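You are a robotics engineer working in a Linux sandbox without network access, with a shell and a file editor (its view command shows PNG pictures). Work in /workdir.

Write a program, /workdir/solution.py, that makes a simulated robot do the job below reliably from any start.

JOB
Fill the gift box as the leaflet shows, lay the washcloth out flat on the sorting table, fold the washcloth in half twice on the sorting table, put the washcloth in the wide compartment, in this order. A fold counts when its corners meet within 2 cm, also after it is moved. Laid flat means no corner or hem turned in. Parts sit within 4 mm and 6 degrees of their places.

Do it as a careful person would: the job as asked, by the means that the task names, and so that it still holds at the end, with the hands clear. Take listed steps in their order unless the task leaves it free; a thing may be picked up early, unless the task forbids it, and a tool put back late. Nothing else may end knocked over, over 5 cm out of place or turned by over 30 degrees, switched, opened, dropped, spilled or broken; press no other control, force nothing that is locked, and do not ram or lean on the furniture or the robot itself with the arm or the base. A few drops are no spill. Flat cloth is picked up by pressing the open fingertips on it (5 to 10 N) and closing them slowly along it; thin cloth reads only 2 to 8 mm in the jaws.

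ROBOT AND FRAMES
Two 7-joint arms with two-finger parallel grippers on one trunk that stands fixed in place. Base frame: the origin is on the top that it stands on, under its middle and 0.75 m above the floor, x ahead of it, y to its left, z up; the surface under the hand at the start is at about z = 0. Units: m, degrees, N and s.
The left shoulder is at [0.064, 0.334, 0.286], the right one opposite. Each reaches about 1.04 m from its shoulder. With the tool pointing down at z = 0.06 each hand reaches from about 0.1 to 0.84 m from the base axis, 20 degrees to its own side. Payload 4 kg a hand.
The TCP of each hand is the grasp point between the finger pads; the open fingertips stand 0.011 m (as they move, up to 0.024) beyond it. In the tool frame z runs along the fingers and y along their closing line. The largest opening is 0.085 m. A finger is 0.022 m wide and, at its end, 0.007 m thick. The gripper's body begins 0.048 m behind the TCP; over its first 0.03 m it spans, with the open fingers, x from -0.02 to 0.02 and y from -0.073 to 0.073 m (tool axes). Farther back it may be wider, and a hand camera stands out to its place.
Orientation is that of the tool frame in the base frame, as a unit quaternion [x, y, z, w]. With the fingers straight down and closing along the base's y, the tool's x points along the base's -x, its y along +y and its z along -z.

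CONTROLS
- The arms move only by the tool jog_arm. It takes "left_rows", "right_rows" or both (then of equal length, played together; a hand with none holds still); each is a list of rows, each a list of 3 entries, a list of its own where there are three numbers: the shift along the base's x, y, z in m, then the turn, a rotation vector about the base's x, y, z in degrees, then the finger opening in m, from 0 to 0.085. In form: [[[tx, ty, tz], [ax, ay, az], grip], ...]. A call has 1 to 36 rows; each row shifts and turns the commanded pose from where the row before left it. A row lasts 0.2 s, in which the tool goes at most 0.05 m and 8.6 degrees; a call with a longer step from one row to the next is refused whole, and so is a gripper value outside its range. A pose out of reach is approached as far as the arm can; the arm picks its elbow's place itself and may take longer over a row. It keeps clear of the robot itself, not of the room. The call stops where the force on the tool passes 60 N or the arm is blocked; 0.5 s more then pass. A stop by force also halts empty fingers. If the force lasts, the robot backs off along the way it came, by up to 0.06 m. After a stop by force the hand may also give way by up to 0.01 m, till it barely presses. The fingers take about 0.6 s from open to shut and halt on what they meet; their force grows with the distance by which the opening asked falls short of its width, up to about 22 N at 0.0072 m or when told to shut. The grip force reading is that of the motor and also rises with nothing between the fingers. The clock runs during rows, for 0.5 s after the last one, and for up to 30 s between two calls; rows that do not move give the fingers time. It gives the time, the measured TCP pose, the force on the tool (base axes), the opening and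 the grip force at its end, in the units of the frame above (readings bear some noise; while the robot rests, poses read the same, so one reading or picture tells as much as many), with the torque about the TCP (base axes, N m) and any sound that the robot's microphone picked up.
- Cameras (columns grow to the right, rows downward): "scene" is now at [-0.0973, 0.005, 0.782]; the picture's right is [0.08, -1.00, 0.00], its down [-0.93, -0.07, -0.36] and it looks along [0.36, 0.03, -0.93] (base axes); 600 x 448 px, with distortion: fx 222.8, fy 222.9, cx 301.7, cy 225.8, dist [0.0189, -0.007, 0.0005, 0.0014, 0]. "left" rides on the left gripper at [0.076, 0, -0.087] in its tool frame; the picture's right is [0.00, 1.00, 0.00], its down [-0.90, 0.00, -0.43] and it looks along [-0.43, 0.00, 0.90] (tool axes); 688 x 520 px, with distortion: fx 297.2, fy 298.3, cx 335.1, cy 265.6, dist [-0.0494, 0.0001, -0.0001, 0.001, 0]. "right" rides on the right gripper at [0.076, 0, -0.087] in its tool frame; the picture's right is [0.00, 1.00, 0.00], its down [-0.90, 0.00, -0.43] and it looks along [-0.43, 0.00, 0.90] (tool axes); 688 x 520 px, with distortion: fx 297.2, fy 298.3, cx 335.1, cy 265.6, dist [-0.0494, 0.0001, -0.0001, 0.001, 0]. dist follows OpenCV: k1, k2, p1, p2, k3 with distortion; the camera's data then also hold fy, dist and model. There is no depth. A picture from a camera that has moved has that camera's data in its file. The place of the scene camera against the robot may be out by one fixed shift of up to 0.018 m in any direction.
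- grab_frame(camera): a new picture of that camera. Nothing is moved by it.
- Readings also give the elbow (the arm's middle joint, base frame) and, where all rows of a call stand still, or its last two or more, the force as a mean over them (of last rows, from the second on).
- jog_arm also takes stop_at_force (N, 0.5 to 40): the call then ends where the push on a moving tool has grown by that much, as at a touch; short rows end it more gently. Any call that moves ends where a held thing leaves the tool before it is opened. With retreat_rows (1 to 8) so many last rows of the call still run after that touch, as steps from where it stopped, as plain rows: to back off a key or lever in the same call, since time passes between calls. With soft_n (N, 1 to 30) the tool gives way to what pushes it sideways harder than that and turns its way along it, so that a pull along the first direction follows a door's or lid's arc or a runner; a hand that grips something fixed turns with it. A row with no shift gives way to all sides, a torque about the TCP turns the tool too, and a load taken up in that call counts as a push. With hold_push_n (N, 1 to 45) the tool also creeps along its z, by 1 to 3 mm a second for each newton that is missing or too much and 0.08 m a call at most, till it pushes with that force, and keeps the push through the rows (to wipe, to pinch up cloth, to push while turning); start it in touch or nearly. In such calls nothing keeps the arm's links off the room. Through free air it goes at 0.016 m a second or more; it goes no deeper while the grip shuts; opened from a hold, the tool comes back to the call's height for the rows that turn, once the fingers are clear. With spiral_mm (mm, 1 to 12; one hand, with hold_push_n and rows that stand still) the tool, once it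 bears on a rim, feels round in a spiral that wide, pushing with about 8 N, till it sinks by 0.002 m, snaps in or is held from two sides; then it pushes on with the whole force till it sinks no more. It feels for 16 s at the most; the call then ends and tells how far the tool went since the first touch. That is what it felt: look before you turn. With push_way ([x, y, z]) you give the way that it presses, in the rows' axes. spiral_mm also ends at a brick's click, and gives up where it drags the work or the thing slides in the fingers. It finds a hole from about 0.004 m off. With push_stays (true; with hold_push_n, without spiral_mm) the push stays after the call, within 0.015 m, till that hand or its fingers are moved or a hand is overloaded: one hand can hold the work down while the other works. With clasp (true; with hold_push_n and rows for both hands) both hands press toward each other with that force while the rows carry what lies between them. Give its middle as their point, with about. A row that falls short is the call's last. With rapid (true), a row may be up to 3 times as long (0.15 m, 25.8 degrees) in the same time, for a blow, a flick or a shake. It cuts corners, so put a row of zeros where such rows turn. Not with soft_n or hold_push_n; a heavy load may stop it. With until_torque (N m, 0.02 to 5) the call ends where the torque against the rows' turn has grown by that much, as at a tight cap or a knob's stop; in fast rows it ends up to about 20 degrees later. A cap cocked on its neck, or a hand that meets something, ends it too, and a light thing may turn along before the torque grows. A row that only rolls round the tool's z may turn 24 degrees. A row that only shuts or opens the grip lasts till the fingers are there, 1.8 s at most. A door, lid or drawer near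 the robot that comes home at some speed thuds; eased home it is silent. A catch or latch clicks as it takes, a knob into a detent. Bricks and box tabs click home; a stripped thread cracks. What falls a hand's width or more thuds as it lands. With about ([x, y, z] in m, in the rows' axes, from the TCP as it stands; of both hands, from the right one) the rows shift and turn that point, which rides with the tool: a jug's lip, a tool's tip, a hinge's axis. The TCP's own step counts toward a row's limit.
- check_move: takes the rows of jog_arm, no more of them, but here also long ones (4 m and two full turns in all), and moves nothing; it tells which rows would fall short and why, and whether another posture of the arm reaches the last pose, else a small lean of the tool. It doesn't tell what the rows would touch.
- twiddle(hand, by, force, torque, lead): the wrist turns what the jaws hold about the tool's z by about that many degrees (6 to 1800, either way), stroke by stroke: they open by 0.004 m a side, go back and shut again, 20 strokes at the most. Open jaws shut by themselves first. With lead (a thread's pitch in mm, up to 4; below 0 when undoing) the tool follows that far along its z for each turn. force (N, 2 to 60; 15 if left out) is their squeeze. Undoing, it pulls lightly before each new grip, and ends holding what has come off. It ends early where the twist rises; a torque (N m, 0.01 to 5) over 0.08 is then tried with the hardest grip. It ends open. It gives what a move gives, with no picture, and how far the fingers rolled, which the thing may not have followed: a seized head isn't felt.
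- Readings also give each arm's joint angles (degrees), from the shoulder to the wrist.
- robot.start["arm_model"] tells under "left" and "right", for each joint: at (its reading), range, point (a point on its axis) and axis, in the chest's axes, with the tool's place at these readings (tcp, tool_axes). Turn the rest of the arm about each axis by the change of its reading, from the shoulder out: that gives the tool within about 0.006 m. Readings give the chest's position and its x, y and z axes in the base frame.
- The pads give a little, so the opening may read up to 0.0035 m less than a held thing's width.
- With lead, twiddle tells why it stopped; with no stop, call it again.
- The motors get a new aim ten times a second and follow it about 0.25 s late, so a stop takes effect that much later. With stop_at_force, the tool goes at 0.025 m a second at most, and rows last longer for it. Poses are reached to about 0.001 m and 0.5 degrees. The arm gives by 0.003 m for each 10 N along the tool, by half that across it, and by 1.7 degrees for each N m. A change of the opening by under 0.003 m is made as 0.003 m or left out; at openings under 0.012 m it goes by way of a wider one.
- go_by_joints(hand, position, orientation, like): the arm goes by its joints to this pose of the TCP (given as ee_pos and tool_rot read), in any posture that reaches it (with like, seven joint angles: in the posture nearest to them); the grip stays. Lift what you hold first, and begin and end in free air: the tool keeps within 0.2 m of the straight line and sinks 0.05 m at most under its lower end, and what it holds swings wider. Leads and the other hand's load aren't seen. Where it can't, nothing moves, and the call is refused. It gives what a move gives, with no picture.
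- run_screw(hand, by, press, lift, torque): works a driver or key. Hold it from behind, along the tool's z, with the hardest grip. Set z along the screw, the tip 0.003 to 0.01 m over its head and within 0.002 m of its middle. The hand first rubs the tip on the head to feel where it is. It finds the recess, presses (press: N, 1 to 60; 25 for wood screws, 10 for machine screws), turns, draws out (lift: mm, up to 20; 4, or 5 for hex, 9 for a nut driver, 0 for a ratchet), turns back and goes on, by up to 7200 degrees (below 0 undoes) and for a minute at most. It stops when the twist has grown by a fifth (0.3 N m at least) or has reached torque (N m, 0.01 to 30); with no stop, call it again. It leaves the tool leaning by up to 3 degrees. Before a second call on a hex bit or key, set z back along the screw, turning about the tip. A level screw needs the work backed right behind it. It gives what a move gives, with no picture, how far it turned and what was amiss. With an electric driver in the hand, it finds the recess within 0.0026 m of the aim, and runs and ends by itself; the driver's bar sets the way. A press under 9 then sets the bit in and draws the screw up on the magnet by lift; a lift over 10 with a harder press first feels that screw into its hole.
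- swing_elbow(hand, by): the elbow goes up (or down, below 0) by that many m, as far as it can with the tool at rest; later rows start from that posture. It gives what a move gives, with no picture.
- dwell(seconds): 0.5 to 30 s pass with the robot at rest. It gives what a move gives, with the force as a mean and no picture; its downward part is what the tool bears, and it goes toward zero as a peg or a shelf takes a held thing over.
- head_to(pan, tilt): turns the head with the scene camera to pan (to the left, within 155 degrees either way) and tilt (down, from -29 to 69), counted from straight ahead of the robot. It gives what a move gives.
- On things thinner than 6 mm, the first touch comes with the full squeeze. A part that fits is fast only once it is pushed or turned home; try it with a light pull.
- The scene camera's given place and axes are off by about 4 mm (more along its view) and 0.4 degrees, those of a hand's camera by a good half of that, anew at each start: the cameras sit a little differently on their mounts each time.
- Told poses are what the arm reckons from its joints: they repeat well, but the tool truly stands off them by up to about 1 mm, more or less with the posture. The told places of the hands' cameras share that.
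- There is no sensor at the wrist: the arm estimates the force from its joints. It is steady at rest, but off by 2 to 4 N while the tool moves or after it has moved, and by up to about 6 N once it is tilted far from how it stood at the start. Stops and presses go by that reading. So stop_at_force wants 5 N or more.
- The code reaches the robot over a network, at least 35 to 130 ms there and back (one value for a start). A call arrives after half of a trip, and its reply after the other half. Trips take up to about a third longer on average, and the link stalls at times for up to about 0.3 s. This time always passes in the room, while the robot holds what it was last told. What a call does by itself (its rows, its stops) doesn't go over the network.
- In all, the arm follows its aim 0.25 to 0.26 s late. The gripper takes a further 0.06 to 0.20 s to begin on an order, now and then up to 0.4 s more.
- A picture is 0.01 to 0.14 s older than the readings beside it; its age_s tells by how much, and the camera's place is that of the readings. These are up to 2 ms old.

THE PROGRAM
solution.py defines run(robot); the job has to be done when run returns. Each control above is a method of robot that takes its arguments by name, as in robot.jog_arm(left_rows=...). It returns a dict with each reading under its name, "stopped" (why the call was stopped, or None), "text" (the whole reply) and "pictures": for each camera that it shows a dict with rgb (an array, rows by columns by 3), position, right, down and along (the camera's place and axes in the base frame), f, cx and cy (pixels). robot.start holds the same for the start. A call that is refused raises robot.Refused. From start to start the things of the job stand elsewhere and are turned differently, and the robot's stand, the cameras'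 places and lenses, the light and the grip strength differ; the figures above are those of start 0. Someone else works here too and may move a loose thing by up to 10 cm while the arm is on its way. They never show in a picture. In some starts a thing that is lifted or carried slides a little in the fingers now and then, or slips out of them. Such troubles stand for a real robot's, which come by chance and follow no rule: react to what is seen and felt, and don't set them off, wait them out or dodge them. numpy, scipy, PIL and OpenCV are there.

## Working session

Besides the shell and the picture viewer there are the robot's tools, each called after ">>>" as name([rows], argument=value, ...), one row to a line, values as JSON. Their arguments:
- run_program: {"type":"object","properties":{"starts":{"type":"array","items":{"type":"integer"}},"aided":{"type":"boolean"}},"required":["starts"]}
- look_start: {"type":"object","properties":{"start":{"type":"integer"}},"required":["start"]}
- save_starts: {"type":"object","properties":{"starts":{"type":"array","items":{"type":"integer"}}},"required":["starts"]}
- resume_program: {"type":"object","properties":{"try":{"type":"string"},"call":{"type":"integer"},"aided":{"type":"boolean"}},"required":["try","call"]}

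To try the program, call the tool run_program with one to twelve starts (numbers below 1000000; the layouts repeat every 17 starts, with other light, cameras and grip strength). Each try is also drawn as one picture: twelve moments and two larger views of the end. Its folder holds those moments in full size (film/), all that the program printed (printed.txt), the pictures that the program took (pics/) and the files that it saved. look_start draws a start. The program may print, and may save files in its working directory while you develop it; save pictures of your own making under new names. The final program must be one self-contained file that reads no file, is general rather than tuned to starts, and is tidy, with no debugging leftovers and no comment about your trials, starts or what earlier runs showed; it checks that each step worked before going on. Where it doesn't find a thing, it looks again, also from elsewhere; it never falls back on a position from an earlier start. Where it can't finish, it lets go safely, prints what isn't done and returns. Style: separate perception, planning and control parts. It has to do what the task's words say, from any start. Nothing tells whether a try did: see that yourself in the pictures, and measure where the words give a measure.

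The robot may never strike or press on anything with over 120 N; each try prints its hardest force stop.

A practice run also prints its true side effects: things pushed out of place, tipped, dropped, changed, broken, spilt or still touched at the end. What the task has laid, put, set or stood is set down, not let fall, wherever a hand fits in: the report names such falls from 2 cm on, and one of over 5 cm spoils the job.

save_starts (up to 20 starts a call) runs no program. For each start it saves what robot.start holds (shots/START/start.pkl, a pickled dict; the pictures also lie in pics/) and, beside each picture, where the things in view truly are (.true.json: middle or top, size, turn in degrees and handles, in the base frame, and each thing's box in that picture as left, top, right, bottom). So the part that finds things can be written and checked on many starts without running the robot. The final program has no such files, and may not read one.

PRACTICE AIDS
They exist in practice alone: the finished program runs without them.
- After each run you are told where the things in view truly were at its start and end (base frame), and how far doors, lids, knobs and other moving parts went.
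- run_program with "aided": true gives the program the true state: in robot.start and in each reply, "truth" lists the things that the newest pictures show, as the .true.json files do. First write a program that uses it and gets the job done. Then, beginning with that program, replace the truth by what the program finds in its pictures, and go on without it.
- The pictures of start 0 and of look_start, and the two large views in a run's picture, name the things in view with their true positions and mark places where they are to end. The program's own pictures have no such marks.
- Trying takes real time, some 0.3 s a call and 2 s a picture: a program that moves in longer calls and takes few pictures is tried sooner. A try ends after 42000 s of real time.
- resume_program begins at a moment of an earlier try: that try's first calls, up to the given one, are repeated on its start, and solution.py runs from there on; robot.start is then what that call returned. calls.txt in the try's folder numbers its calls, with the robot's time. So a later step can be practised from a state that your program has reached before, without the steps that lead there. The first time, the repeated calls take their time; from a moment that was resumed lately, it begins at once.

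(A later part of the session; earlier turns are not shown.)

```bash
cd /workdir && cat src/o_box_job.py
```

```text
# ======================================================================================
# The job: the gift box
# ======================================================================================

class BoxWork(Worker):
    """The right hand puts the parts into the box one by one."""

    # Where to look for parts and with which yaw, in the box's frame. Strips are seen at a slant.
    JAR_VANTAGES = ((0.22, -0.02, 90), (0.25, 0.08, 270), (0.05, -0.05, 90), (0.35, -0.1, 90))
    STRIP_VANTAGES = ((0.21, 0.15, 270), (0.22, -0.1, 90), (0.1, 0.05, 180), (0.3, 0.05, 0))
    FALLEN_VANTAGES = ((0.15, 0.03, 270), (0.0, -0.04, 90), (0.2, 0.1, 90))

    def __init__(self, arms, room):
        super().__init__(arms, room)
        self.packed = set()

    def note_jars(self, view):
        """Keep track of the jars that are still to be packed."""
        jars = self.room.jars
        for colour in COLOURS.keys() - self.packed:
            known = jars[colour].origin if colour in jars else self.room.box.at(0.22, -0.07)
            for place in sorted(spot_jars(view, colour), key=lambda place: span(place, known)):
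                lid = span(place, known) < 0.3 and (outline_jar([view], colour, place)
                                                    or outline_jar([view], colour, place, lying=True))
                if lid and lid_shows(view, colour, lid):
                    jars[colour] = lid
                    break

    def look_around(self, vantage=JAR_VANTAGES[0]):
        """A picture of the parts from high above."""
        u, v, turn = vantage
        box = self.room.box
        view = self.look_at("right", box.at(u, v), 0.36, [box.yaw + turn, box.yaw + turn + 180])
        self.note_jars(view)
        return view

    def find_strip(self, part):
        """Measure a strip from beside its middle, where both ends show alike."""
        for vantage in self.STRIP_VANTAGES:
            view, box = self.look_around(vantage), self.room.box
            strip = spot_strip(view, part.length, box.at(0.16, 0.03), 0.2, box, 0.45)
            print("  rough", strip and true_part(part, strip), DBG["strip_fit"].pieces) #DBG
            if strip is None:
                continue
            nearer = math.copysign(1, strip.to_local(view.position)[1])
            for side in (nearer, -nearer):
                view = self.look_at("right", strip.at(0, side * 0.045), 0.14, [strip.yaw - side * 90])
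                close = spot_strip(view, part.length, strip.origin, 0.024, box, 0.7)
                print("  fine", close and true_part(part, close), DBG["strip_fit"].pieces) #DBG
                if close:
                    return close
        raise Failed(f"the {part.name} is not in sight")

    def find_fallen_strip(self, part):
        """Measure a strip that lies on the board or on the box from both sides; None if there is none."""
        for vantage in self.FALLEN_VANTAGES:
            view = self.look_around(vantage)
            rough = spot_fallen_strip(view, part.length, self.room.box.at(0.12, 0.03, 0.025), 0.22)
            views = [self.look_at("right", rough.at(0, side * 0.012), 0.18,
                                  [rough.yaw - side * 90, rough.yaw + side * 90]) for side in (1, -1)]
            for view, z in itertools.product(views, (0.016, 0.038, 0.056)):
                near = spot_fallen_strip(view, part.length, at_height(rough.origin, z), 0.03)
                lying = fit_fallen_strip(views, part.length, near)
                f = DBG["strip_fit"]; print("  fallen", bool(lying), f.frame, f.pieces, DBG["slots"], [(t["centre"], t["yaw"], t["tilt"]) for t in DBG["truth"].get(part.name, [])]) #DBG
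                if lying:
                    return lying
        return None

    def pick_up_fallen(self, grasp, upright):
        """Take a fallen strip by its edges; returns the grasp as it came out.

        Nothing of another width is lifted: it might be a holder or a wall of the box.
        """
        arms, pose = self.arms, grasp.pose(upright, grasp.wide)
        way = pose.rot[:, 2]
        self.travel("right", pose.shifted(-0.03 * way).raised(0.05))
        arms.creep("right", [pose.shifted(-0.03 * way), pose.shifted(0.003 * way)], force=7.0)
        print("  edge grasp", grasp, arms.pose("right").p - pose.p, arms.force("right")) #DBG
        if arms.pose("right").p[2] - pose.p[2] > 0.007:
            raise Failed("something is in the fingers' way")
        arms.set_grip("right", 0.0)
        print("  gripped", arms.opening("right"), arms.force("right"), arms.pose("right").tip) #DBG
        if not 0.7 * STRIP_HEIGHT < arms.opening("right") < STRIP_HEIGHT + 0.0015:
            raise Failed("it is not in the fingers")
        grasp = grasp.as_taken(upright, arms.pose("right"))
        arms.go("right", *(arms.pose("right").raised(z) for z in (0.01, 0.12)), step=0.02)
        if not arms.grips_something("right"):
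            raise Failed("it is not in the fingers")
        return grasp

    def take_over(self, hand, pose, opening):
        """One hand comes onto the strip at `pose`, then the other lets go and draws back."""
        arms, other = self.arms, OTHER[hand]
        arms.go(hand, pose.opened(opening).shifted(-0.035 * pose.rot[:, 2]), pose.opened(opening), step=0.02)
        with suppress(Stopped):
            arms.set_grip(hand, 0.0)
        print("  over", hand, arms.opening(hand), arms.opening(other), arms.force(hand), arms.force(other), arms.pose(hand).p - pose.p) #DBG
        if not arms.grips_something(hand):
            raise Failed("it is not in the fingers")
        loose = arms.pose(other).opened(arms.opening(other) + 0.02)
        arms.go(other, loose, loose.shifted(-0.035 * loose.rot[:, 2]), step=0.02)

    def set_upright(self, part, by_edges, roll):
        """Both hands turn a strip upright that is held `by_edges`; it goes back into a holder."""
        arms = self.arms
        grasp = Grasp(0.0 if part.length == LONG_STRIP else -0.015, 0.018, 0.0, part.width)
        strip, taking, rolled = plan_handover(self.room, part, (by_edges, grasp), roll)
        print("  handover", by_edges, roll, strip, taking) #DBG
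        try:
            arms.go("right", by_edges.pose(strip), step=0.03)
            self.travel("left", taking.opened(0.04).shifted(-0.09 * taking.rot[:, 2]))
            self.take_over("left", taking, 0.04)
            arms.go("left", rolled)
            self.take_over("right", grasp.pose(strip), 0.03)
        finally:
            self.park("left")
        arms.go("right", grasp.pose(Frame(strip.origin, strip.yaw)))
        self.check_held(part)
        holder = self.room.vacant[max(self.room.vacant)]
        self.hand_back(part, grasp, replace(holder, yaw=strip.yaw + wrap(holder.yaw - strip.yaw, 180)))

    def get_strip_ready(self, part):
        """A strip that is neither in a holder nor in its place may have to be stood up first."""
        lying = len(self.room.vacant) > len(self.room.partitions) and self.find_fallen_strip(part)
        plan = lying and plan_edge_grasp(self.room, part, lying)
        if plan:
            grasp, upright = plan
            grasp = self.pick_up_fallen(grasp, upright)
            self.set_upright(part, grasp, strip_roll(lying, upright, self.arms.opening("right")))
        return self.find_strip(part)

    def find_jar(self, colour):
        """Measure a jar's lid from two sides."""
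        for vantage in (None, *self.JAR_VANTAGES):
            if vantage:
                self.look_around(vantage)
            if colour not in self.room.jars:
                continue
            views, lid = [], self.room.jars[colour]
            place = lid.at(0, 0, -0.01)
            for turn in (90, 180):
                yaws = [self.room.box.yaw + turn + half for half in (0, 180)]
                views.append(self.look_from("right", plan_hover(self.room, at_height(place, 0.073), yaws)))
                lid = fit_lid(views, colour, outline_jar(views, colour, place)) or fit_lid(views, colour, lid)
                print("  lid", lid and (true_part(Part(colour + " jar", 0, colour=colour), lid), DBG["lid_fit"].pieces)) #DBG
                place = lid.origin if lid else place
            if lid and lid.tilt < (15 if self.room.over_box(lid.origin) else 5):
                return fit_lid(views, colour, Frame(lid.origin, 0.0), (0.01, 0.01, 0.005, 0, 0, 0)) or lid
            if lid is None or lid.tilt > 25:
                lid = outline_jar(views, colour, place, lying=True) or lid
                print("  lying?", lid and true_part(Part(colour + " jar", 0, colour=colour), lid), DBG.get("share")) #DBG
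            if lid:
                return lid
        raise Failed(f"the {colour} jar is not in sight")

    def stand_up(self, lid):
        """Take a jar that has fallen over by its body and set it down on the board; returns where."""
        arms = self.arms
        for grasp, poses, end in plan_rightings(self.room, lid):
            above = poses[0].opened(grasp.wide).raised(0.09)
            if arms.can_follow({"right": [above.raised(0.06), *poses]}):
                print("  righting", grasp, [(ab(p.tip), round(p.yaw), ab(p.lean)) for p in (poses[0], poses[-1])], end.tilt) #DBG
                break
        else:
            raise Failed("it has fallen over where the hand does not get at it")
        self.travel("right", above.raised(0.06))
        arms.go("right", above.raised(-0.045))
        arms.probe({"right": above.raised(-0.09)}, force=8.0)
        arms.set_grip("right", 0.0)
        print("  gripped", arms.opening("right"), arms.pose("right").p - poses[0].p) #DBG
        if abs(arms.opening("right") - grasp.width) > 0.004:
            raise Failed("it is not in the fingers")
        arms.go("right", *poses[1:-1], step=0.025)
        arms.probe({"right": poses[-1].raised(-0.01)}, force=7.0)
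        print("  down", arms.pose("right").p - poses[-1].p) #DBG
        self.let_go(grasp.wide)
        return end

    def level(self, part, lid):
        """A jar that leans sits askew in the fingers: stand it in the wide compartment first."""
        grasp, start, end = plan_grasp(self.room, part, lid, spare_place(self.room.box))
        self.hand_back(part, self.take(part, grasp, start), end)
        return end

    def get_jar_ready(self, part):
        for attempt in range(4):
            lid = self.find_jar(part.colour)
            del self.room.jars[part.colour]
            if lid.tilt < (60 if attempt > 1 else 7):
                return lid
            self.room.jars[part.colour] = self.stand_up(lid) if lid.tilt >= 60 else self.level(part, lid)
        raise Failed("it does not stay upright")

    def take(self, part, grasp, start):
        """Grip the part; returns the grasp as it came out."""
        arms = self.arms
        pose = grasp.pose(start, grasp.wide)
        self.travel("right", pose.shifted(start.axes[2] * 0.06))
        if part.colour and not lid_shows(arms.look("right"), part.colour, start):
            raise Failed("it has been moved")
        arms.go("right", pose.shifted(start.axes[2] * 0.03))
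        if arms.probe({"right": pose}, force=8.0):
            raise Failed("something is in the fingers' way")
        arms.set_grip("right", 0.0)
        print("  gripped", arms.opening("right"), arms.force("right")) #DBG
        self.check_held(part)
        return grasp.as_taken(start, arms.pose("right"))

    def holds(self, part):
        return self.arms.grip["right"] == 0 and -0.0016 < self.arms.opening("right") - part.width < 0.003

    def check_held(self, part):
        if not self.holds(part):
            raise Failed("it is not in the fingers")

    def seat(self, part, grasp, end):
        """Lower the part till it stands; where it catches, try a little to the side."""
        arms = self.arms
        force, step = 18.0 if part.length == LONG_STRIP else 7.0, 0.02 if part.colour else 0.0018
        for again, seat in enumerate(plan_seats(grasp, part, end)):
            if again:
                above = arms.pose("right").p[2] - seat.p[2] + 0.005
                arms.go("right", arms.commanded("right").raised(0.005), seat.raised(above))
            for _ in range(1 if part.colour else 2):
                arms.creep("right", [seat], force, step)
                self.check_held(part)
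                print("  seat %.4f" % (arms.pose("right").p[2] - seat.p[2]), again, arms.force("right"), bool(arms.reading["stopped"])) #DBG
                if arms.pose("right").p[2] - seat.p[2] < 0.01:
                    return
        if part.length == LONG_STRIP:
            self.draw_out()
        raise Failed("it does not go in")

    def draw_out(self):
        """A wedged strip would take the box along, so the left hand holds that down."""
        arms, hold = self.arms, plan_hold_down(self.room)
        try:
            self.travel("left", hold.raised(0.07))
            arms.probe({"left": hold.raised(-0.005)}, force=15.0)
            arms.go("right", arms.commanded("right").raised(0.05), step=0.004)
        finally:
            self.park("left")

    def press_down(self):
        """A jar that does not bear on the floor would jump aside as the fingers open."""
        arms = self.arms
        arms.probe({"right": arms.commanded("right").raised(-0.005)}, force=7.0, step=0.003)
        arms.go("right", arms.commanded("right").raised(-0.002))
        print("  pressed", arms.force("right")) #DBG

    def let_go(self, opening):
        loose = self.arms.commanded("right").opened(opening)
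        self.arms.go("right", loose, loose.raised(0.01), loose.raised(0.025), loose.raised(0.09))

    def carry(self, part, grasp, start, end):
        poses = plan_carry(grasp, part, start, end)
        self.arms.go("right", *poses[:2], step=0.025)
        self.arms.go("right", *poses[2:], step=0.035)
        self.check_held(part)

    def grip_afresh(self, part, rest):
        """Rest a strip on the rim and loosen the fingers: that undoes any slide or tilt in them."""
        arms, loose = self.arms, part.width + 0.002
        arms.go("right", rest.raised(0.024), rest.raised(0.012), step=0.02)
        arms.probe({"right": rest}, force=7.0, step=0.003)
        arms.set_grip("right", loose)
        arms.go("right", rest.opened(loose))
        arms.set_grip("right", 0.0)
        self.check_held(part)
        arms.go("right", rest.raised(0.012))

    def set_in(self, part, grasp, end):
        arms = self.arms
        turn = round((end.yaw - part.goal(self.room.box).yaw) / 15) * 15
        self.follow_box(arms.look("right"))
        print("  above", true_in_hand(part, grasp, end, arms)) #DBG
        end = part.goal(self.room.box).moved((0, 0, 0), turn)
        if part.length == LONG_STRIP:
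            self.grip_afresh(part, plan_rest(grasp, end))
        dip, level = plan_entry(grasp, part, end)
        lead_in = plan_squaring(grasp, part, end) or [dip[0].raised(0.016)]
        arms.go("right", *lead_in, dip[0].raised(0.008), step=0.02)
        caught = arms.creep("right", dip, force=7.0)
        if level and (caught or arms.creep("right", level, force=14.0)):
            arms.look("right"); print("  caught", caught, true_in_hand(part, grasp, end, arms)) #DBG
            raise Failed("it catches on the rim")
        arms.trim("right")
        self.seat(part, grasp, end)
        if part.colour:
            self.press_down()
        print("   end off", np.round(ab((arms.pose("right").p - grasp.pose(end).p) * 1e3), 1), "%.2f" % (arms.pose("right").yaw - grasp.pose(end).yaw)) #DBG
        self.let_go(grasp.loose)

    def check_place(self, part):
        """Look at the part from where the hand has drawn back to, and from two more places."""
        above = self.arms.commanded("right")
        for side in (0, 1, -1) if part.colour else (1, -1):
            if side:
                self.arms.go("right", plan_aside(above, self.room.box, side))
            view = self.arms.look("right")
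            self.follow_box(view)
            goal = part.goal(self.room.box)
            stands = (standing_lid([view], part.colour, goal) if part.colour
                      else strip_stands(view, part.length, goal))
            print("  placed", true_part(part, goal), bool(stands), DBG["stands"]) #DBG
            if stands:
                return
        raise Failed("it does not stand in its place")

    def hand_back(self, part, grasp, start):
        """Stand a part that sits askew in the fingers down, to take it anew: a jar in the wide
        compartment, a strip in its holder, where it settles between the barely open fingers."""
        arms = self.arms
        if part.colour:
            start = replace(spare_place(self.room.box), yaw=start.yaw)
        pose, over = arms.commanded("right"), plan_carry(grasp, part, start, start)[-1]
        arms.go("right", pose.raised(over.p[2] - pose.p[2]), over, over.raised(-0.04), step=0.03)
        arms.probe({"right": grasp.pose(start)}, force=7.0)
        arms.look("right"); print("  handed back", arms.pose("right").p[2] - grasp.pose(start).p[2], true_in_hand(part, grasp, start, arms)) #DBG
        if part.length:
            self.feel_into_holder(grasp, start)
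            arms.set_grip("right", part.width + 0.002)
        self.let_go(grasp.loose)

    def feel_into_holder(self, grasp, holder):
        """Where the strip has come down on the holder's pegs, try a little to either side."""
        arms = self.arms
        for across in (0.0015, -0.0015, 0.003, -0.003, 0.0):
            seat = grasp.pose(holder.moved((0, across, 0)))
            above = arms.pose("right").p[2] - seat.p[2]
            print("  holder %.4f" % above) #DBG
            if above < 0.007:
                return self.room.note_holder(holder, vacant=False)
            arms.go("right", arms.pose("right").raised(0.016), seat.raised(above + 0.016))
            arms.probe({"right": seat}, force=7.0)

    def back_off(self):
        """Open the fingers a little and draw them straight out."""
        pose = self.arms.pose("right")
        pose = pose.opened(max(pose.grip, min(self.arms.opening("right") + 0.01, WIDE_OPEN)))
        with suppress(Stopped):
            self.arms.go("right", pose, pose.raised(max(0.0, 0.16 - pose.p[2])), step=0.025)

    def feel_for(self, grasp, end):
        """A strip that slips out over its place comes to stand there or to hang on the rim."""
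        pose = grasp.pose(end, grasp.loose)
        self.back_off()
        self.travel("right", pose.raised(0.08))
        if not self.arms.probe({"right": pose}, force=7.0):
            self.arms.set_grip("right", 0.0)

    def pack(self, part):
        seen = self.get_jar_ready(part) if part.colour else self.get_strip_ready(part)
        grasp, start, end = plan_grasp(self.room, part, seen, part.goal(self.room.box))
        grasp, box = self.take(part, grasp, start), self.room.box
        if part.length:
            self.room.note_holder(start, vacant=True)
        try:
            self.carry(part, grasp, start, end)
            self.set_in(part, grasp, end)
        except Failed:
            if part.length and not self.holds(part) and self.room.over_box(self.arms.pose("right").tip):
                self.feel_for(grasp, end.carried(box, self.room.box))
            if self.holds(part):
                self.hand_back(part, grasp, start.carried(box, self.room.box))
            raise
        self.room.note_packed(part)
        self.check_place(part)
        self.packed.add(part.colour)

    def insist(self, part):
        print(part.name, "t", self.arms.reading["t"]) #DBG
        self.packed.discard(part.colour)
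        for _ in range(6):
            try:
                return self.pack(part)
            except Failed as trouble:
                print(f"The {part.name} needs another try: {trouble}")
                self.back_off()
                if isinstance(trouble, Stopped):
                    with suppress(Failed):
                        self.park("right")
                self.arms.look("right"); print("   truth", [(ab(t["centre"]), t["yaw"] + 45, t["tilt"]) for t in DBG["truth"].get(part.name)]) #DBG
        raise Failed(f"the {part.name} is not in the box")

    def adjust(self, part, lid, shove):
        """Take a jar where it stands, `shove` it that far along u and set it in the middle of its cell."""
        arms, box = self.arms, self.room.box
        print("adjust", part.name, shove) #DBG
        del self.room.jars[part.colour]
        try:
            grasp, _, end = plan_grasp(self.room, part, lid, part.goal(box))
            grasp = self.take(part, replace(grasp, wide=grasp.loose + 0.002), replace(lid, yaw=end.yaw))
            middle = grasp.pose(end).raised(0.002)
            arms.go("right", arms.commanded("right").raised(0.002), middle, step=0.002)
            arms.creep("right", [middle.shifted(shove * box.axes[0])], 8.0, 0.001)
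            arms.go("right", middle, step=0.002)
            arms.trim("right")
            self.press_down()
            self.let_go(grasp.loose)
        except Failed as trouble:
            print(f"The {part.name} was not set right: {trouble}")
            self.back_off()
        self.room.note_packed(part)

    def correct(self, parts, tolerance):
        """Look the filled compartment over and mend one fault; False if there is none."""
        box = self.room.box
        middle = box.at(0, NARROW_MIDDLE, BOX_RIM)
        views = [self.look_at("right", middle, 0.19, [box.yaw + turn, box.yaw + 270]) for turn in (180, 90)]
        self.follow_box(*views)
        goals = [(part, part.goal(self.room.box)) for part in parts]
        lids = {part.colour: standing_lid(views, part.colour, goal) for part, goal in goals if part.colour}
        for part, goal in reversed(goals):
            swing = strip_swing(views, goal) if part.length == SHORT_STRIP else 0
            print("  check", part.name, DBG["ridge"] if part.length == SHORT_STRIP else lids.get(part.colour) and np.round(goal.to_local(lids[part.colour].origin) * 1e3, 1), true_part(part, goal)) #DBG
            if part.colour and lids[part.colour] is None:
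                self.insist(part)
            elif part.colour and span(lids[part.colour].origin, goal.origin) > tolerance:
                self.adjust(part, lids[part.colour], 0.0)
            elif abs(swing) > 4:
                jar, shove = plan_shove(parts, part, swing)
                self.adjust(jar, lids[jar.colour], shove)
            else:
                continue
            return True
        return False

    def fill(self, parts):
        self.park("left")
        for part in parts:
            self.insist(part)
        if all(self.correct(parts, tolerance) for tolerance in np.linspace(0.0028, 0.004, 8)):
            raise Failed("the parts do not stay in their places")
```

```bash
cd /workdir && cat src/n_worker.py src/z_main.py; cat tmp/r62.py; sed -n 1,200p src/c_control.py
```

```text
# ======================================================================================
# The job: getting to know the table
# ======================================================================================

class Worker:
    """What the steps of the job share: the arms, the room and the ways between places."""

    def __init__(self, arms, room):
        self.arms, self.room = arms, room

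    def travel(self, hand, goal, step=0.045):
        """An arm that falls short gets a second go with its elbow raised, if need be by a detour."""
        arms = self.arms
        with suppress(Stopped):
            return arms.go(hand, *plan_route(self.room, arms.pose(hand), goal), step=step)
        arms.raise_elbow(hand)
        direct = plan_route(self.room, arms.pose(hand), goal)
        routes = itertools.chain([direct], plan_detours(self.room, arms.pose(hand), goal))
        arms.go(hand, *next((route for route in routes if arms.can_follow({hand: route})), direct), step=step)

    def park(self, hand):
        arms = self.arms
        if span(arms.pose(hand).p, PARKED[hand].p) < 0.02:
            return
        try:
            self.travel(hand, PARKED[hand])
        except Stopped:
            if self.room.clearance(arms.pose(hand)) < 0.1 or arms.pose(hand).p[2] < 0.2:
                raise
        arms.raise_elbow(hand)
        arms.unwind(hand, PARKED[hand])

    def look_from(self, hand, pose):
        self.travel(hand, pose)
        return self.arms.look(hand)

    def look_at(self, hand, target, height, yaws):
        """A picture of `target`, from as near to the best place as the arm gets.

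        The fingers open to clear the view unless they hold something.
        """
        pose = plan_view(self.room, hand, np.asarray(target), height, yaws)
        try:
            self.travel(hand, pose.opened(0.0) if self.arms.grips_something(hand) else pose)
        except Stopped:
            if self.arms.reading["stopped"]:
                raise
        return self.arms.look(hand)

    def follow_box(self, *views):
        """Measure the box again in pictures of the right hand: it stands on a loose board."""
        old = self.room.box
        fit = fit_box(views, old, least=18)
        print("  box", fit and (np.round((fit.frame.origin - old.origin) * 1e3, 1), "%.2f" % (fit.frame.yaw - old.yaw), fit.pieces)) #DBG
        if fit is None:
            target = old.at(0, 0, BOX_RIM)
            fit = spot_box(self.look_at("right", target, 0.35, [self.arms.pose("right").yaw]), target)
            if fit is None:
                raise Failed("the box is not in sight")
        self.room.move_box(fit.frame)

    def let_down(self):
        """Set down whatever the hands still hold right where they are, and raise them."""
        for hand in HANDS:
            with suppress(Failed):
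                pose = self.arms.pose(hand)
                if self.arms.grips_something(hand):
                    self.arms.probe({hand: pose.raised(-pose.tip[2])})
                    self.arms.set_grip(hand, min(self.arms.opening(hand) + 0.015, WIDE_OPEN))
                pose = self.arms.pose(hand)
                self.arms.go(hand, pose.raised(max(0.0, 0.2 - pose.p[2])))

    def find_leaflet(self):
        """Look from high above, ahead of the robot first and then to the sides."""
        for x, y in ((0.3, -0.13), (0.3, 0.05), (0.4, -0.25), (0.2, -0.1), (0.45, 0.1)):
            view = self.look_at("left", (x, y, 0), 0.5, (225, 180, 270))
            fit = spot_leaflet(view, (x, y))
            if fit:
                self.room.leaflet = fit.frame
                return
        raise Failed("the leaflet is not in sight")


class Survey(Worker):

    def rise(self):
        """Nothing is known of the table yet: the hands go straight up, and the right one aside."""
        poses = {hand: self.arms.pose(hand) for hand in HANDS}
        with suppress(Stopped):
            self.arms.move({hand: [pose.raised(max(0.0, 0.36 - pose.p[2]))] for hand, pose in poses.items()})
        with suppress(Failed):
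            self.arms.unwind("right", PARKED["right"].raised(0.08))

    def find_box(self):
        """Measure the box; its rim and floor also tell how the right camera sits and tints."""
        for x, y in ((0.38, -0.5), (0.3, -0.35), (0.5, -0.35), (0.25, -0.6), (0.5, -0.6)):
            overview = self.look_at("right", (x, y, 0), 0.45, (45, 90, 135))
            fit = spot_box(overview, (x, y))
            if fit:
                self.room.box = box = fit.frame
                views = [self.look_at("right", box.at(0.02, -0.05, BOX_RIM), height, [box.yaw + turn])
                         for height, turn in ((0.2, 90), (0.17, 180), (0.2, 270))]
                fit = fit_box([overview] + views, box, mount_free=True)
            if fit:
                self.room.box, self.arms.mount["right"] = fit.frame, fit.mount
                self.arms.cast["right"] = white_of(views[0], fit.frame)
                print("box", ab(fit.frame.origin), fit.frame.yaw, fit.agreement, fit.mount) #DBG
                return
        raise Failed("the gift box is not in sight")

    def adjust_left_camera(self):
        box = self.room.box
        view = self.look_at("left", box.at(0, 0.03, BOX_RIM), 0.24, [box.yaw + 180, box.yaw + 270])
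        fit = fit_box([view], box, NO_PLAY, mount_free=True)
        if fit:
            self.arms.mount["left"] = fit.mount
        self.arms.cast["left"] = white_of(view, box)

    def read_leaflet(self):
        for u, height in ((0.1, 0.27), (0.13, 0.23), (-0.1, 0.27), (0.0, 0.33)):
            leaflet = self.room.leaflet
            view = self.look_at("left", leaflet.at(u, 0, 0.04), height, [leaflet.yaw + 270])
            rows = read_plan(view, leaflet)
            if rows:
                return rows
            self.find_leaflet()
        raise Failed("the leaflet's plan could not be read")

    def explore(self, look_at_parts):
        """Find everything on the table; returns the rows of jars that the leaflet shows."""
        for tries_left in (2, 1, 0):
            try:
                self.rise()
                self.find_leaflet()
                self.park("left")
                self.find_box()
                look_at_parts()
                self.adjust_left_camera()
                return self.read_leaflet()
            except Failed as trouble:
                if not tries_left:
                    raise
                print("Looking around once more:", trouble)


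# ======================================================================================
# The whole job
# ======================================================================================

def run(robot):
    arms, room = Arms(robot), Room()
    survey, box, cloth = Survey(arms, room), BoxWork(arms, room), ClothWork(arms, room)
    left_to_do = ["fill the gift box", "lay the washcloth flat, fold it twice and put it in the box"]
    try:
        box.fill(plan_parts(survey.explore(box.look_around)))
        del left_to_do[0]
        print("BOX DONE", arms.reading["t"]) #DBG
        cloth.pack()
        print("Done: the box is filled and the folded washcloth lies in its wide compartment.")
    except Exception as trouble:
        import traceback; print(traceback.format_exc()[-900:]) #DBG
        print(f"Not done: {'; '.join(left_to_do)} ({trouble}).")
    survey.let_down()
    print("end", arms.reading["t"]) #DBG


def run(robot):
    arms, room = Arms(robot), Room()
    rng = np.random.default_rng(int(robot.start["pictures"]["scene"]["rgb"].astype(np.int64).sum()))
    note_truth(robot.start); true_leaflet(room)
    s, w = Survey(arms, room), BoxWork(arms, room)
    s.rise(); s.park("left"); s.find_box(); w.look_around()
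    cols = list(rng.permutation(["pink", "blue", "green", "orange", "yellow", "purple"]))
    parts = plan_parts([[str(c) for c in cols[:3]], [str(c) for c in cols[3:]]])
    which = rng.choice([3, 4, 5, 6, 7, 8], 3, replace=False); carry = w.carry; pending = []
    def show(tag, part):
        arms.look("right"); builtins.print(tag, part.name, "t", arms.reading["t"], [(np.round(room.box.to_local(x["centre"]), 3).tolist(), x["yaw"] + 45, x["tilt"]) for x in DBG["truth"].get(part.name, [])])
    def dropping(part, grasp, start, end):
        if not pending: return carry(part, grasp, start, end)
        x = pending.pop(); poses = plan_carry(grasp, part, start, end); k = int(x)
        arms.go("right", *poses[:k + 1], poses[k].blend(poses[k + 1], x - k), step=0.03)
        arms.set_grip("right", part.width + 0.004)
        raise Failed("let go at %.2f" % x)
    w.carry = dropping
    for n, part in enumerate(parts):
        if n in which: pending.append(rng.uniform(0.3, 3.9))
        for _ in range(4):
            try:
                w.pack(part); n in which and builtins.print("packed"); break
            except Failed as e:
                builtins.print(str(e)[:70]); w.back_off(); show("  failed", part)
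        else:
            return
    builtins.print("mended", [w.correct(parts, 0.003) for _ in range(2)])
# ======================================================================================
# Control
# ======================================================================================

class Stopped(Failed):
    """A move ended before its goal."""


class Arms:
    """Moves the hands through poses and keeps the latest readings."""

    ROWS_PER_CALL = 36
    TURN_PER_ROW = 8.0
    ARRIVED = 0.02
    THINNEST = 0.0013

    def __init__(self, robot):
        self.robot = robot
        self.reading = robot.start
        self.mount = {camera: np.zeros(6) for camera in (*HANDS, "scene")}
        self.cast = {camera: np.ones(3) for camera in (*HANDS, "scene")}
        self.grip = {hand: min(self.opening(hand), WIDE_OPEN) for hand in HANDS}
        self.yaw = dict.fromkeys(HANDS, 0.0)
        self.yaw = {hand: wound(hand, self.pose(hand)).yaw for hand in HANDS}
        self.aim = {hand: self.pose(hand) for hand in HANDS}

    def pose(self, hand):
        rot = Rotation.from_quat(self.reading[hand + "_tool_rot"]).as_matrix()
        return Pose.from_rotation(self.reading[hand + "_ee_pos"], rot, self.yaw[hand],
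                                  self.grip[hand])

    def commanded(self, hand):
        """Where the next rows start: the last aim, unless the hand is plainly somewhere else."""
        aim, now = self.aim[hand], self.pose(hand)
        near = math.dist(aim.p, now.p) < 0.0012 and np.linalg.norm(turn_between(aim, now)) < 0.7
        return aim.opened(now.grip) if near else now

    def opening(self, hand):
        return self.reading[hand + "_opening"]

    def force(self, hand):
        return np.array(self.reading[hand + "_ft_force"])

    def grips_something(self, hand):
        return self.grip[hand] == 0 and self.opening(hand) > self.THINNEST

    def tips_apart(self):
        return np.linalg.norm(self.pose("left").tip - self.pose("right").tip)

    def _call(self, control, **arguments):
        try:
            return getattr(self.robot, control)(**arguments)
        except self.robot.Refused as refusal:
            raise Failed(f"{control} was refused: {refusal}") from refusal

    def look(self, camera):
        reply = self._call("grab_frame", camera=camera)
        log_picture(self, camera, reply) #DBG
        view = View(reply["pictures"][camera], self.cast[camera], self.reading.get(camera + "_opening"))
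        return view.remounted(self.mount[camera])

    def wait(self, seconds):
        self.reading = self._call("dwell", seconds=seconds)

    def _steps(self, paths, step):
        """Cut the hands' paths, played leg by leg together, into poses one row apart."""
        steps = {hand: [self.commanded(hand)] for hand in paths}
        for leg in zip(*paths.values()):
            starts = [poses[-1] for poses in steps.values()]
            count = max(math.ceil(max(
                np.linalg.norm(b.p - a.p) / step, 1e-6,
                math.hypot(abs(b.yaw - a.yaw) + 0.1 * np.linalg.norm(np.subtract(b.lean, a.lean)),
                           np.linalg.norm(np.subtract(b.lean, a.lean))) / self.TURN_PER_ROW))
                for a, b in zip(starts, leg))
            for poses, a, b in zip(steps.values(), starts, leg):
                poses += [a.blend(b, (k + 1) / count) for k in range(count)]
        return steps

    @staticmethod
    def _rows(poses):
        return [[(b.p - a.p).tolist(), turn_between(a, b).tolist(), float(b.grip)]
                for a, b in zip(poses, poses[1:])]

    def _play(self, steps, **options):
        """One call. Returns why it ended early, or None."""
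        rows = {hand + "_rows": self._rows(poses) for hand, poses in steps.items()}
        self.reading = self._call("jog_arm", **rows, **options)
        trouble = self.reading["stopped"]
        for hand, poses in steps.items():
            now = self.pose(hand)
            nearest = min(poses[::-1], key=lambda q: np.linalg.norm(q.p - now.p)
                          + 0.002 * abs(wrap(q.yaw - now.yaw)))
            self.yaw[hand] = nearest.yaw
            self.aim[hand] = self.pose(hand) if trouble else poses[-1]
            self.grip[hand] = nearest.grip if trouble else poses[-1].grip
            slack = 0.3 if "out of reach" in self.reading["text"] else 1.0
            if not trouble and (np.linalg.norm(poses[-1].p - now.p) > self.ARRIVED * slack
                                or np.linalg.norm(turn_between(now, poses[-1])) > 12 * slack):
                trouble = f"the {hand} arm fell short"
        log_jog(self, steps, trouble) #DBG
        return trouble

    def move(self, paths, step=0.045, **options):
        """Follow `paths` ({hand: [poses]}) at `step` metres a row; raises Stopped."""
        steps = self._steps(paths, step)
        for first in range(0, len(next(iter(steps.values()))) - 1, self.ROWS_PER_CALL):
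            trouble = self._play({hand: poses[first:first + self.ROWS_PER_CALL + 1]
                                  for hand, poses in steps.items()}, **options)
            if trouble:
                raise Stopped(trouble)

    def carry(self, paths, step):
        """Like move; arms that get in each other's way make for the goal again with raised elbows."""
        for hand in paths:
            self.raise_elbow(hand)
        try:
            self.move(paths, step)
        except Stopped:
            if self.reading["stopped"]:
                raise
            for hand in paths:
                self.raise_elbow(hand)
            self.move({hand: path[-1:] for hand, path in paths.items()}, step)

    def go(self, hand, *poses, step=0.045, **options):
        self.move({hand: list(poses)}, step, **options)

    def probe(self, goals, force=5.0, step=0.02):
        """Creep toward `goals` ({hand: pose}); True if a hand met resistance on the way."""
        return self._feel({hand: [goal] for hand, goal in goals.items()}, force, step)

    def creep(self, hand, poses, force, step=0.02):
        """Like probe, for one hand along several poses."""
        return self._feel({hand: poses}, force, step)

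    def _feel(self, paths, force, step):
        try:
            self.move(paths, step, stop_at_force=force)
        except Stopped:
            if not self.reading["stopped"]:
                raise
            return True
        return False

    def trim(self, hand):
        """Make up for what the hand lags behind its aim, sideways and in yaw."""
        aim, now = self.commanded(hand), self.pose(hand)
        self.go(hand, replace(aim, p=aim.p + at_height(aim.p - now.p, 0), yaw=2 * aim.yaw - now.yaw))
        self.aim[hand] = aim
        print("   trim", np.round(ab((aim.p - now.p) * 1e3), 1), "%.2f" % (aim.yaw - now.yaw), "->", np.round(ab((aim.p - self.pose(hand).p) * 1e3), 1), "%.2f" % (aim.yaw - self.pose(hand).yaw)) #DBG

    def press(self, hand, poses, force):
        """Play `poses`, one to a row, while the hand bears on what is under it."""
        now = self.pose(hand)
        poses = [pose.shifted(now.p - poses[0].p) for pose in poses]
        rows = [[(b.tip - a.tip).tolist(), [0.0, 0.0, 0.0], float(b.grip)]
                for a, b in zip(poses[:1] * 2 + poses, poses[:1] + poses)]
        self.reading = self._call("jog_arm", **{hand + "_rows": rows}, hold_push_n=force)
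        self.grip[hand] = poses[-1].grip

    def raise_elbow(self, hand):
        """The elbow drifts over many moves, which would run the shoulder into its stop."""
        drift = math.dist(self.reading[hand + "_elbow"], highest_elbow(hand, self.pose(hand)))
        if drift > 0.08:
            before = self.reading[hand + "_joint angles"] #DBG
            self.reading = self._call("swing_elbow", hand=hand, by=0.3)
            print("   elbow", hand, "%.3f -> %.3f" % (drift, math.dist(self.reading[hand + "_elbow"], highest_elbow(hand, self.pose(hand)))), before, self.reading[hand + "_joint angles"], ab(self.pose(hand).p)) #DBG

    def unwind(self, hand, pose):
        """Go to `pose` by the joints if the arm has rolled over; only for hands in free air."""
        there = math.dist(self.pose(hand).p, pose.p) < self.ARRIVED
        if there and abs(self.reading[hand + "_joint angles"][2]) < 45:
            return
        sign, way = (1 if hand == "right" else -1), wrist_bearing(hand, pose)
        print("   unwind", hand, self.reading[hand + "_joint angles"]) #DBG
        self.reading = self._call("go_by_joints", hand=hand, position=pose.p.tolist(),
                                  orientation=Rotation.from_matrix(pose.rot).as_quat().tolist(),
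                                  like=[sign * way, 18, 0, 93, 0, 71, sign * (pose.yaw - way - 180)])
        print("   ->", self.reading[hand + "_joint angles"]) #DBG
        self.yaw[hand] = pose.yaw
        self.aim[hand] = self.pose(hand)

    def set_grip(self, hand, opening):
        self.go(hand, self.commanded(hand).opened(opening))

    def can_follow(self, paths):
        """Ask the robot whether the paths are in reach and clear of its own body."""
        steps = self._steps(paths, 0.045)
        count = len(next(iter(steps.values()))) - 1
        picks = np.unique(np.linspace(0, count, min(count, 24) + 1).round().astype(int))
        rows = {hand + "_rows": self._rows([poses[k] for k in picks])
                for hand, poses in steps.items()}
        text = self._call("check_move", **rows)["text"]
        if "every row is in reach" not in text: print("   check:", text[:260]) #DBG
        return "every row is in reach" in text
```

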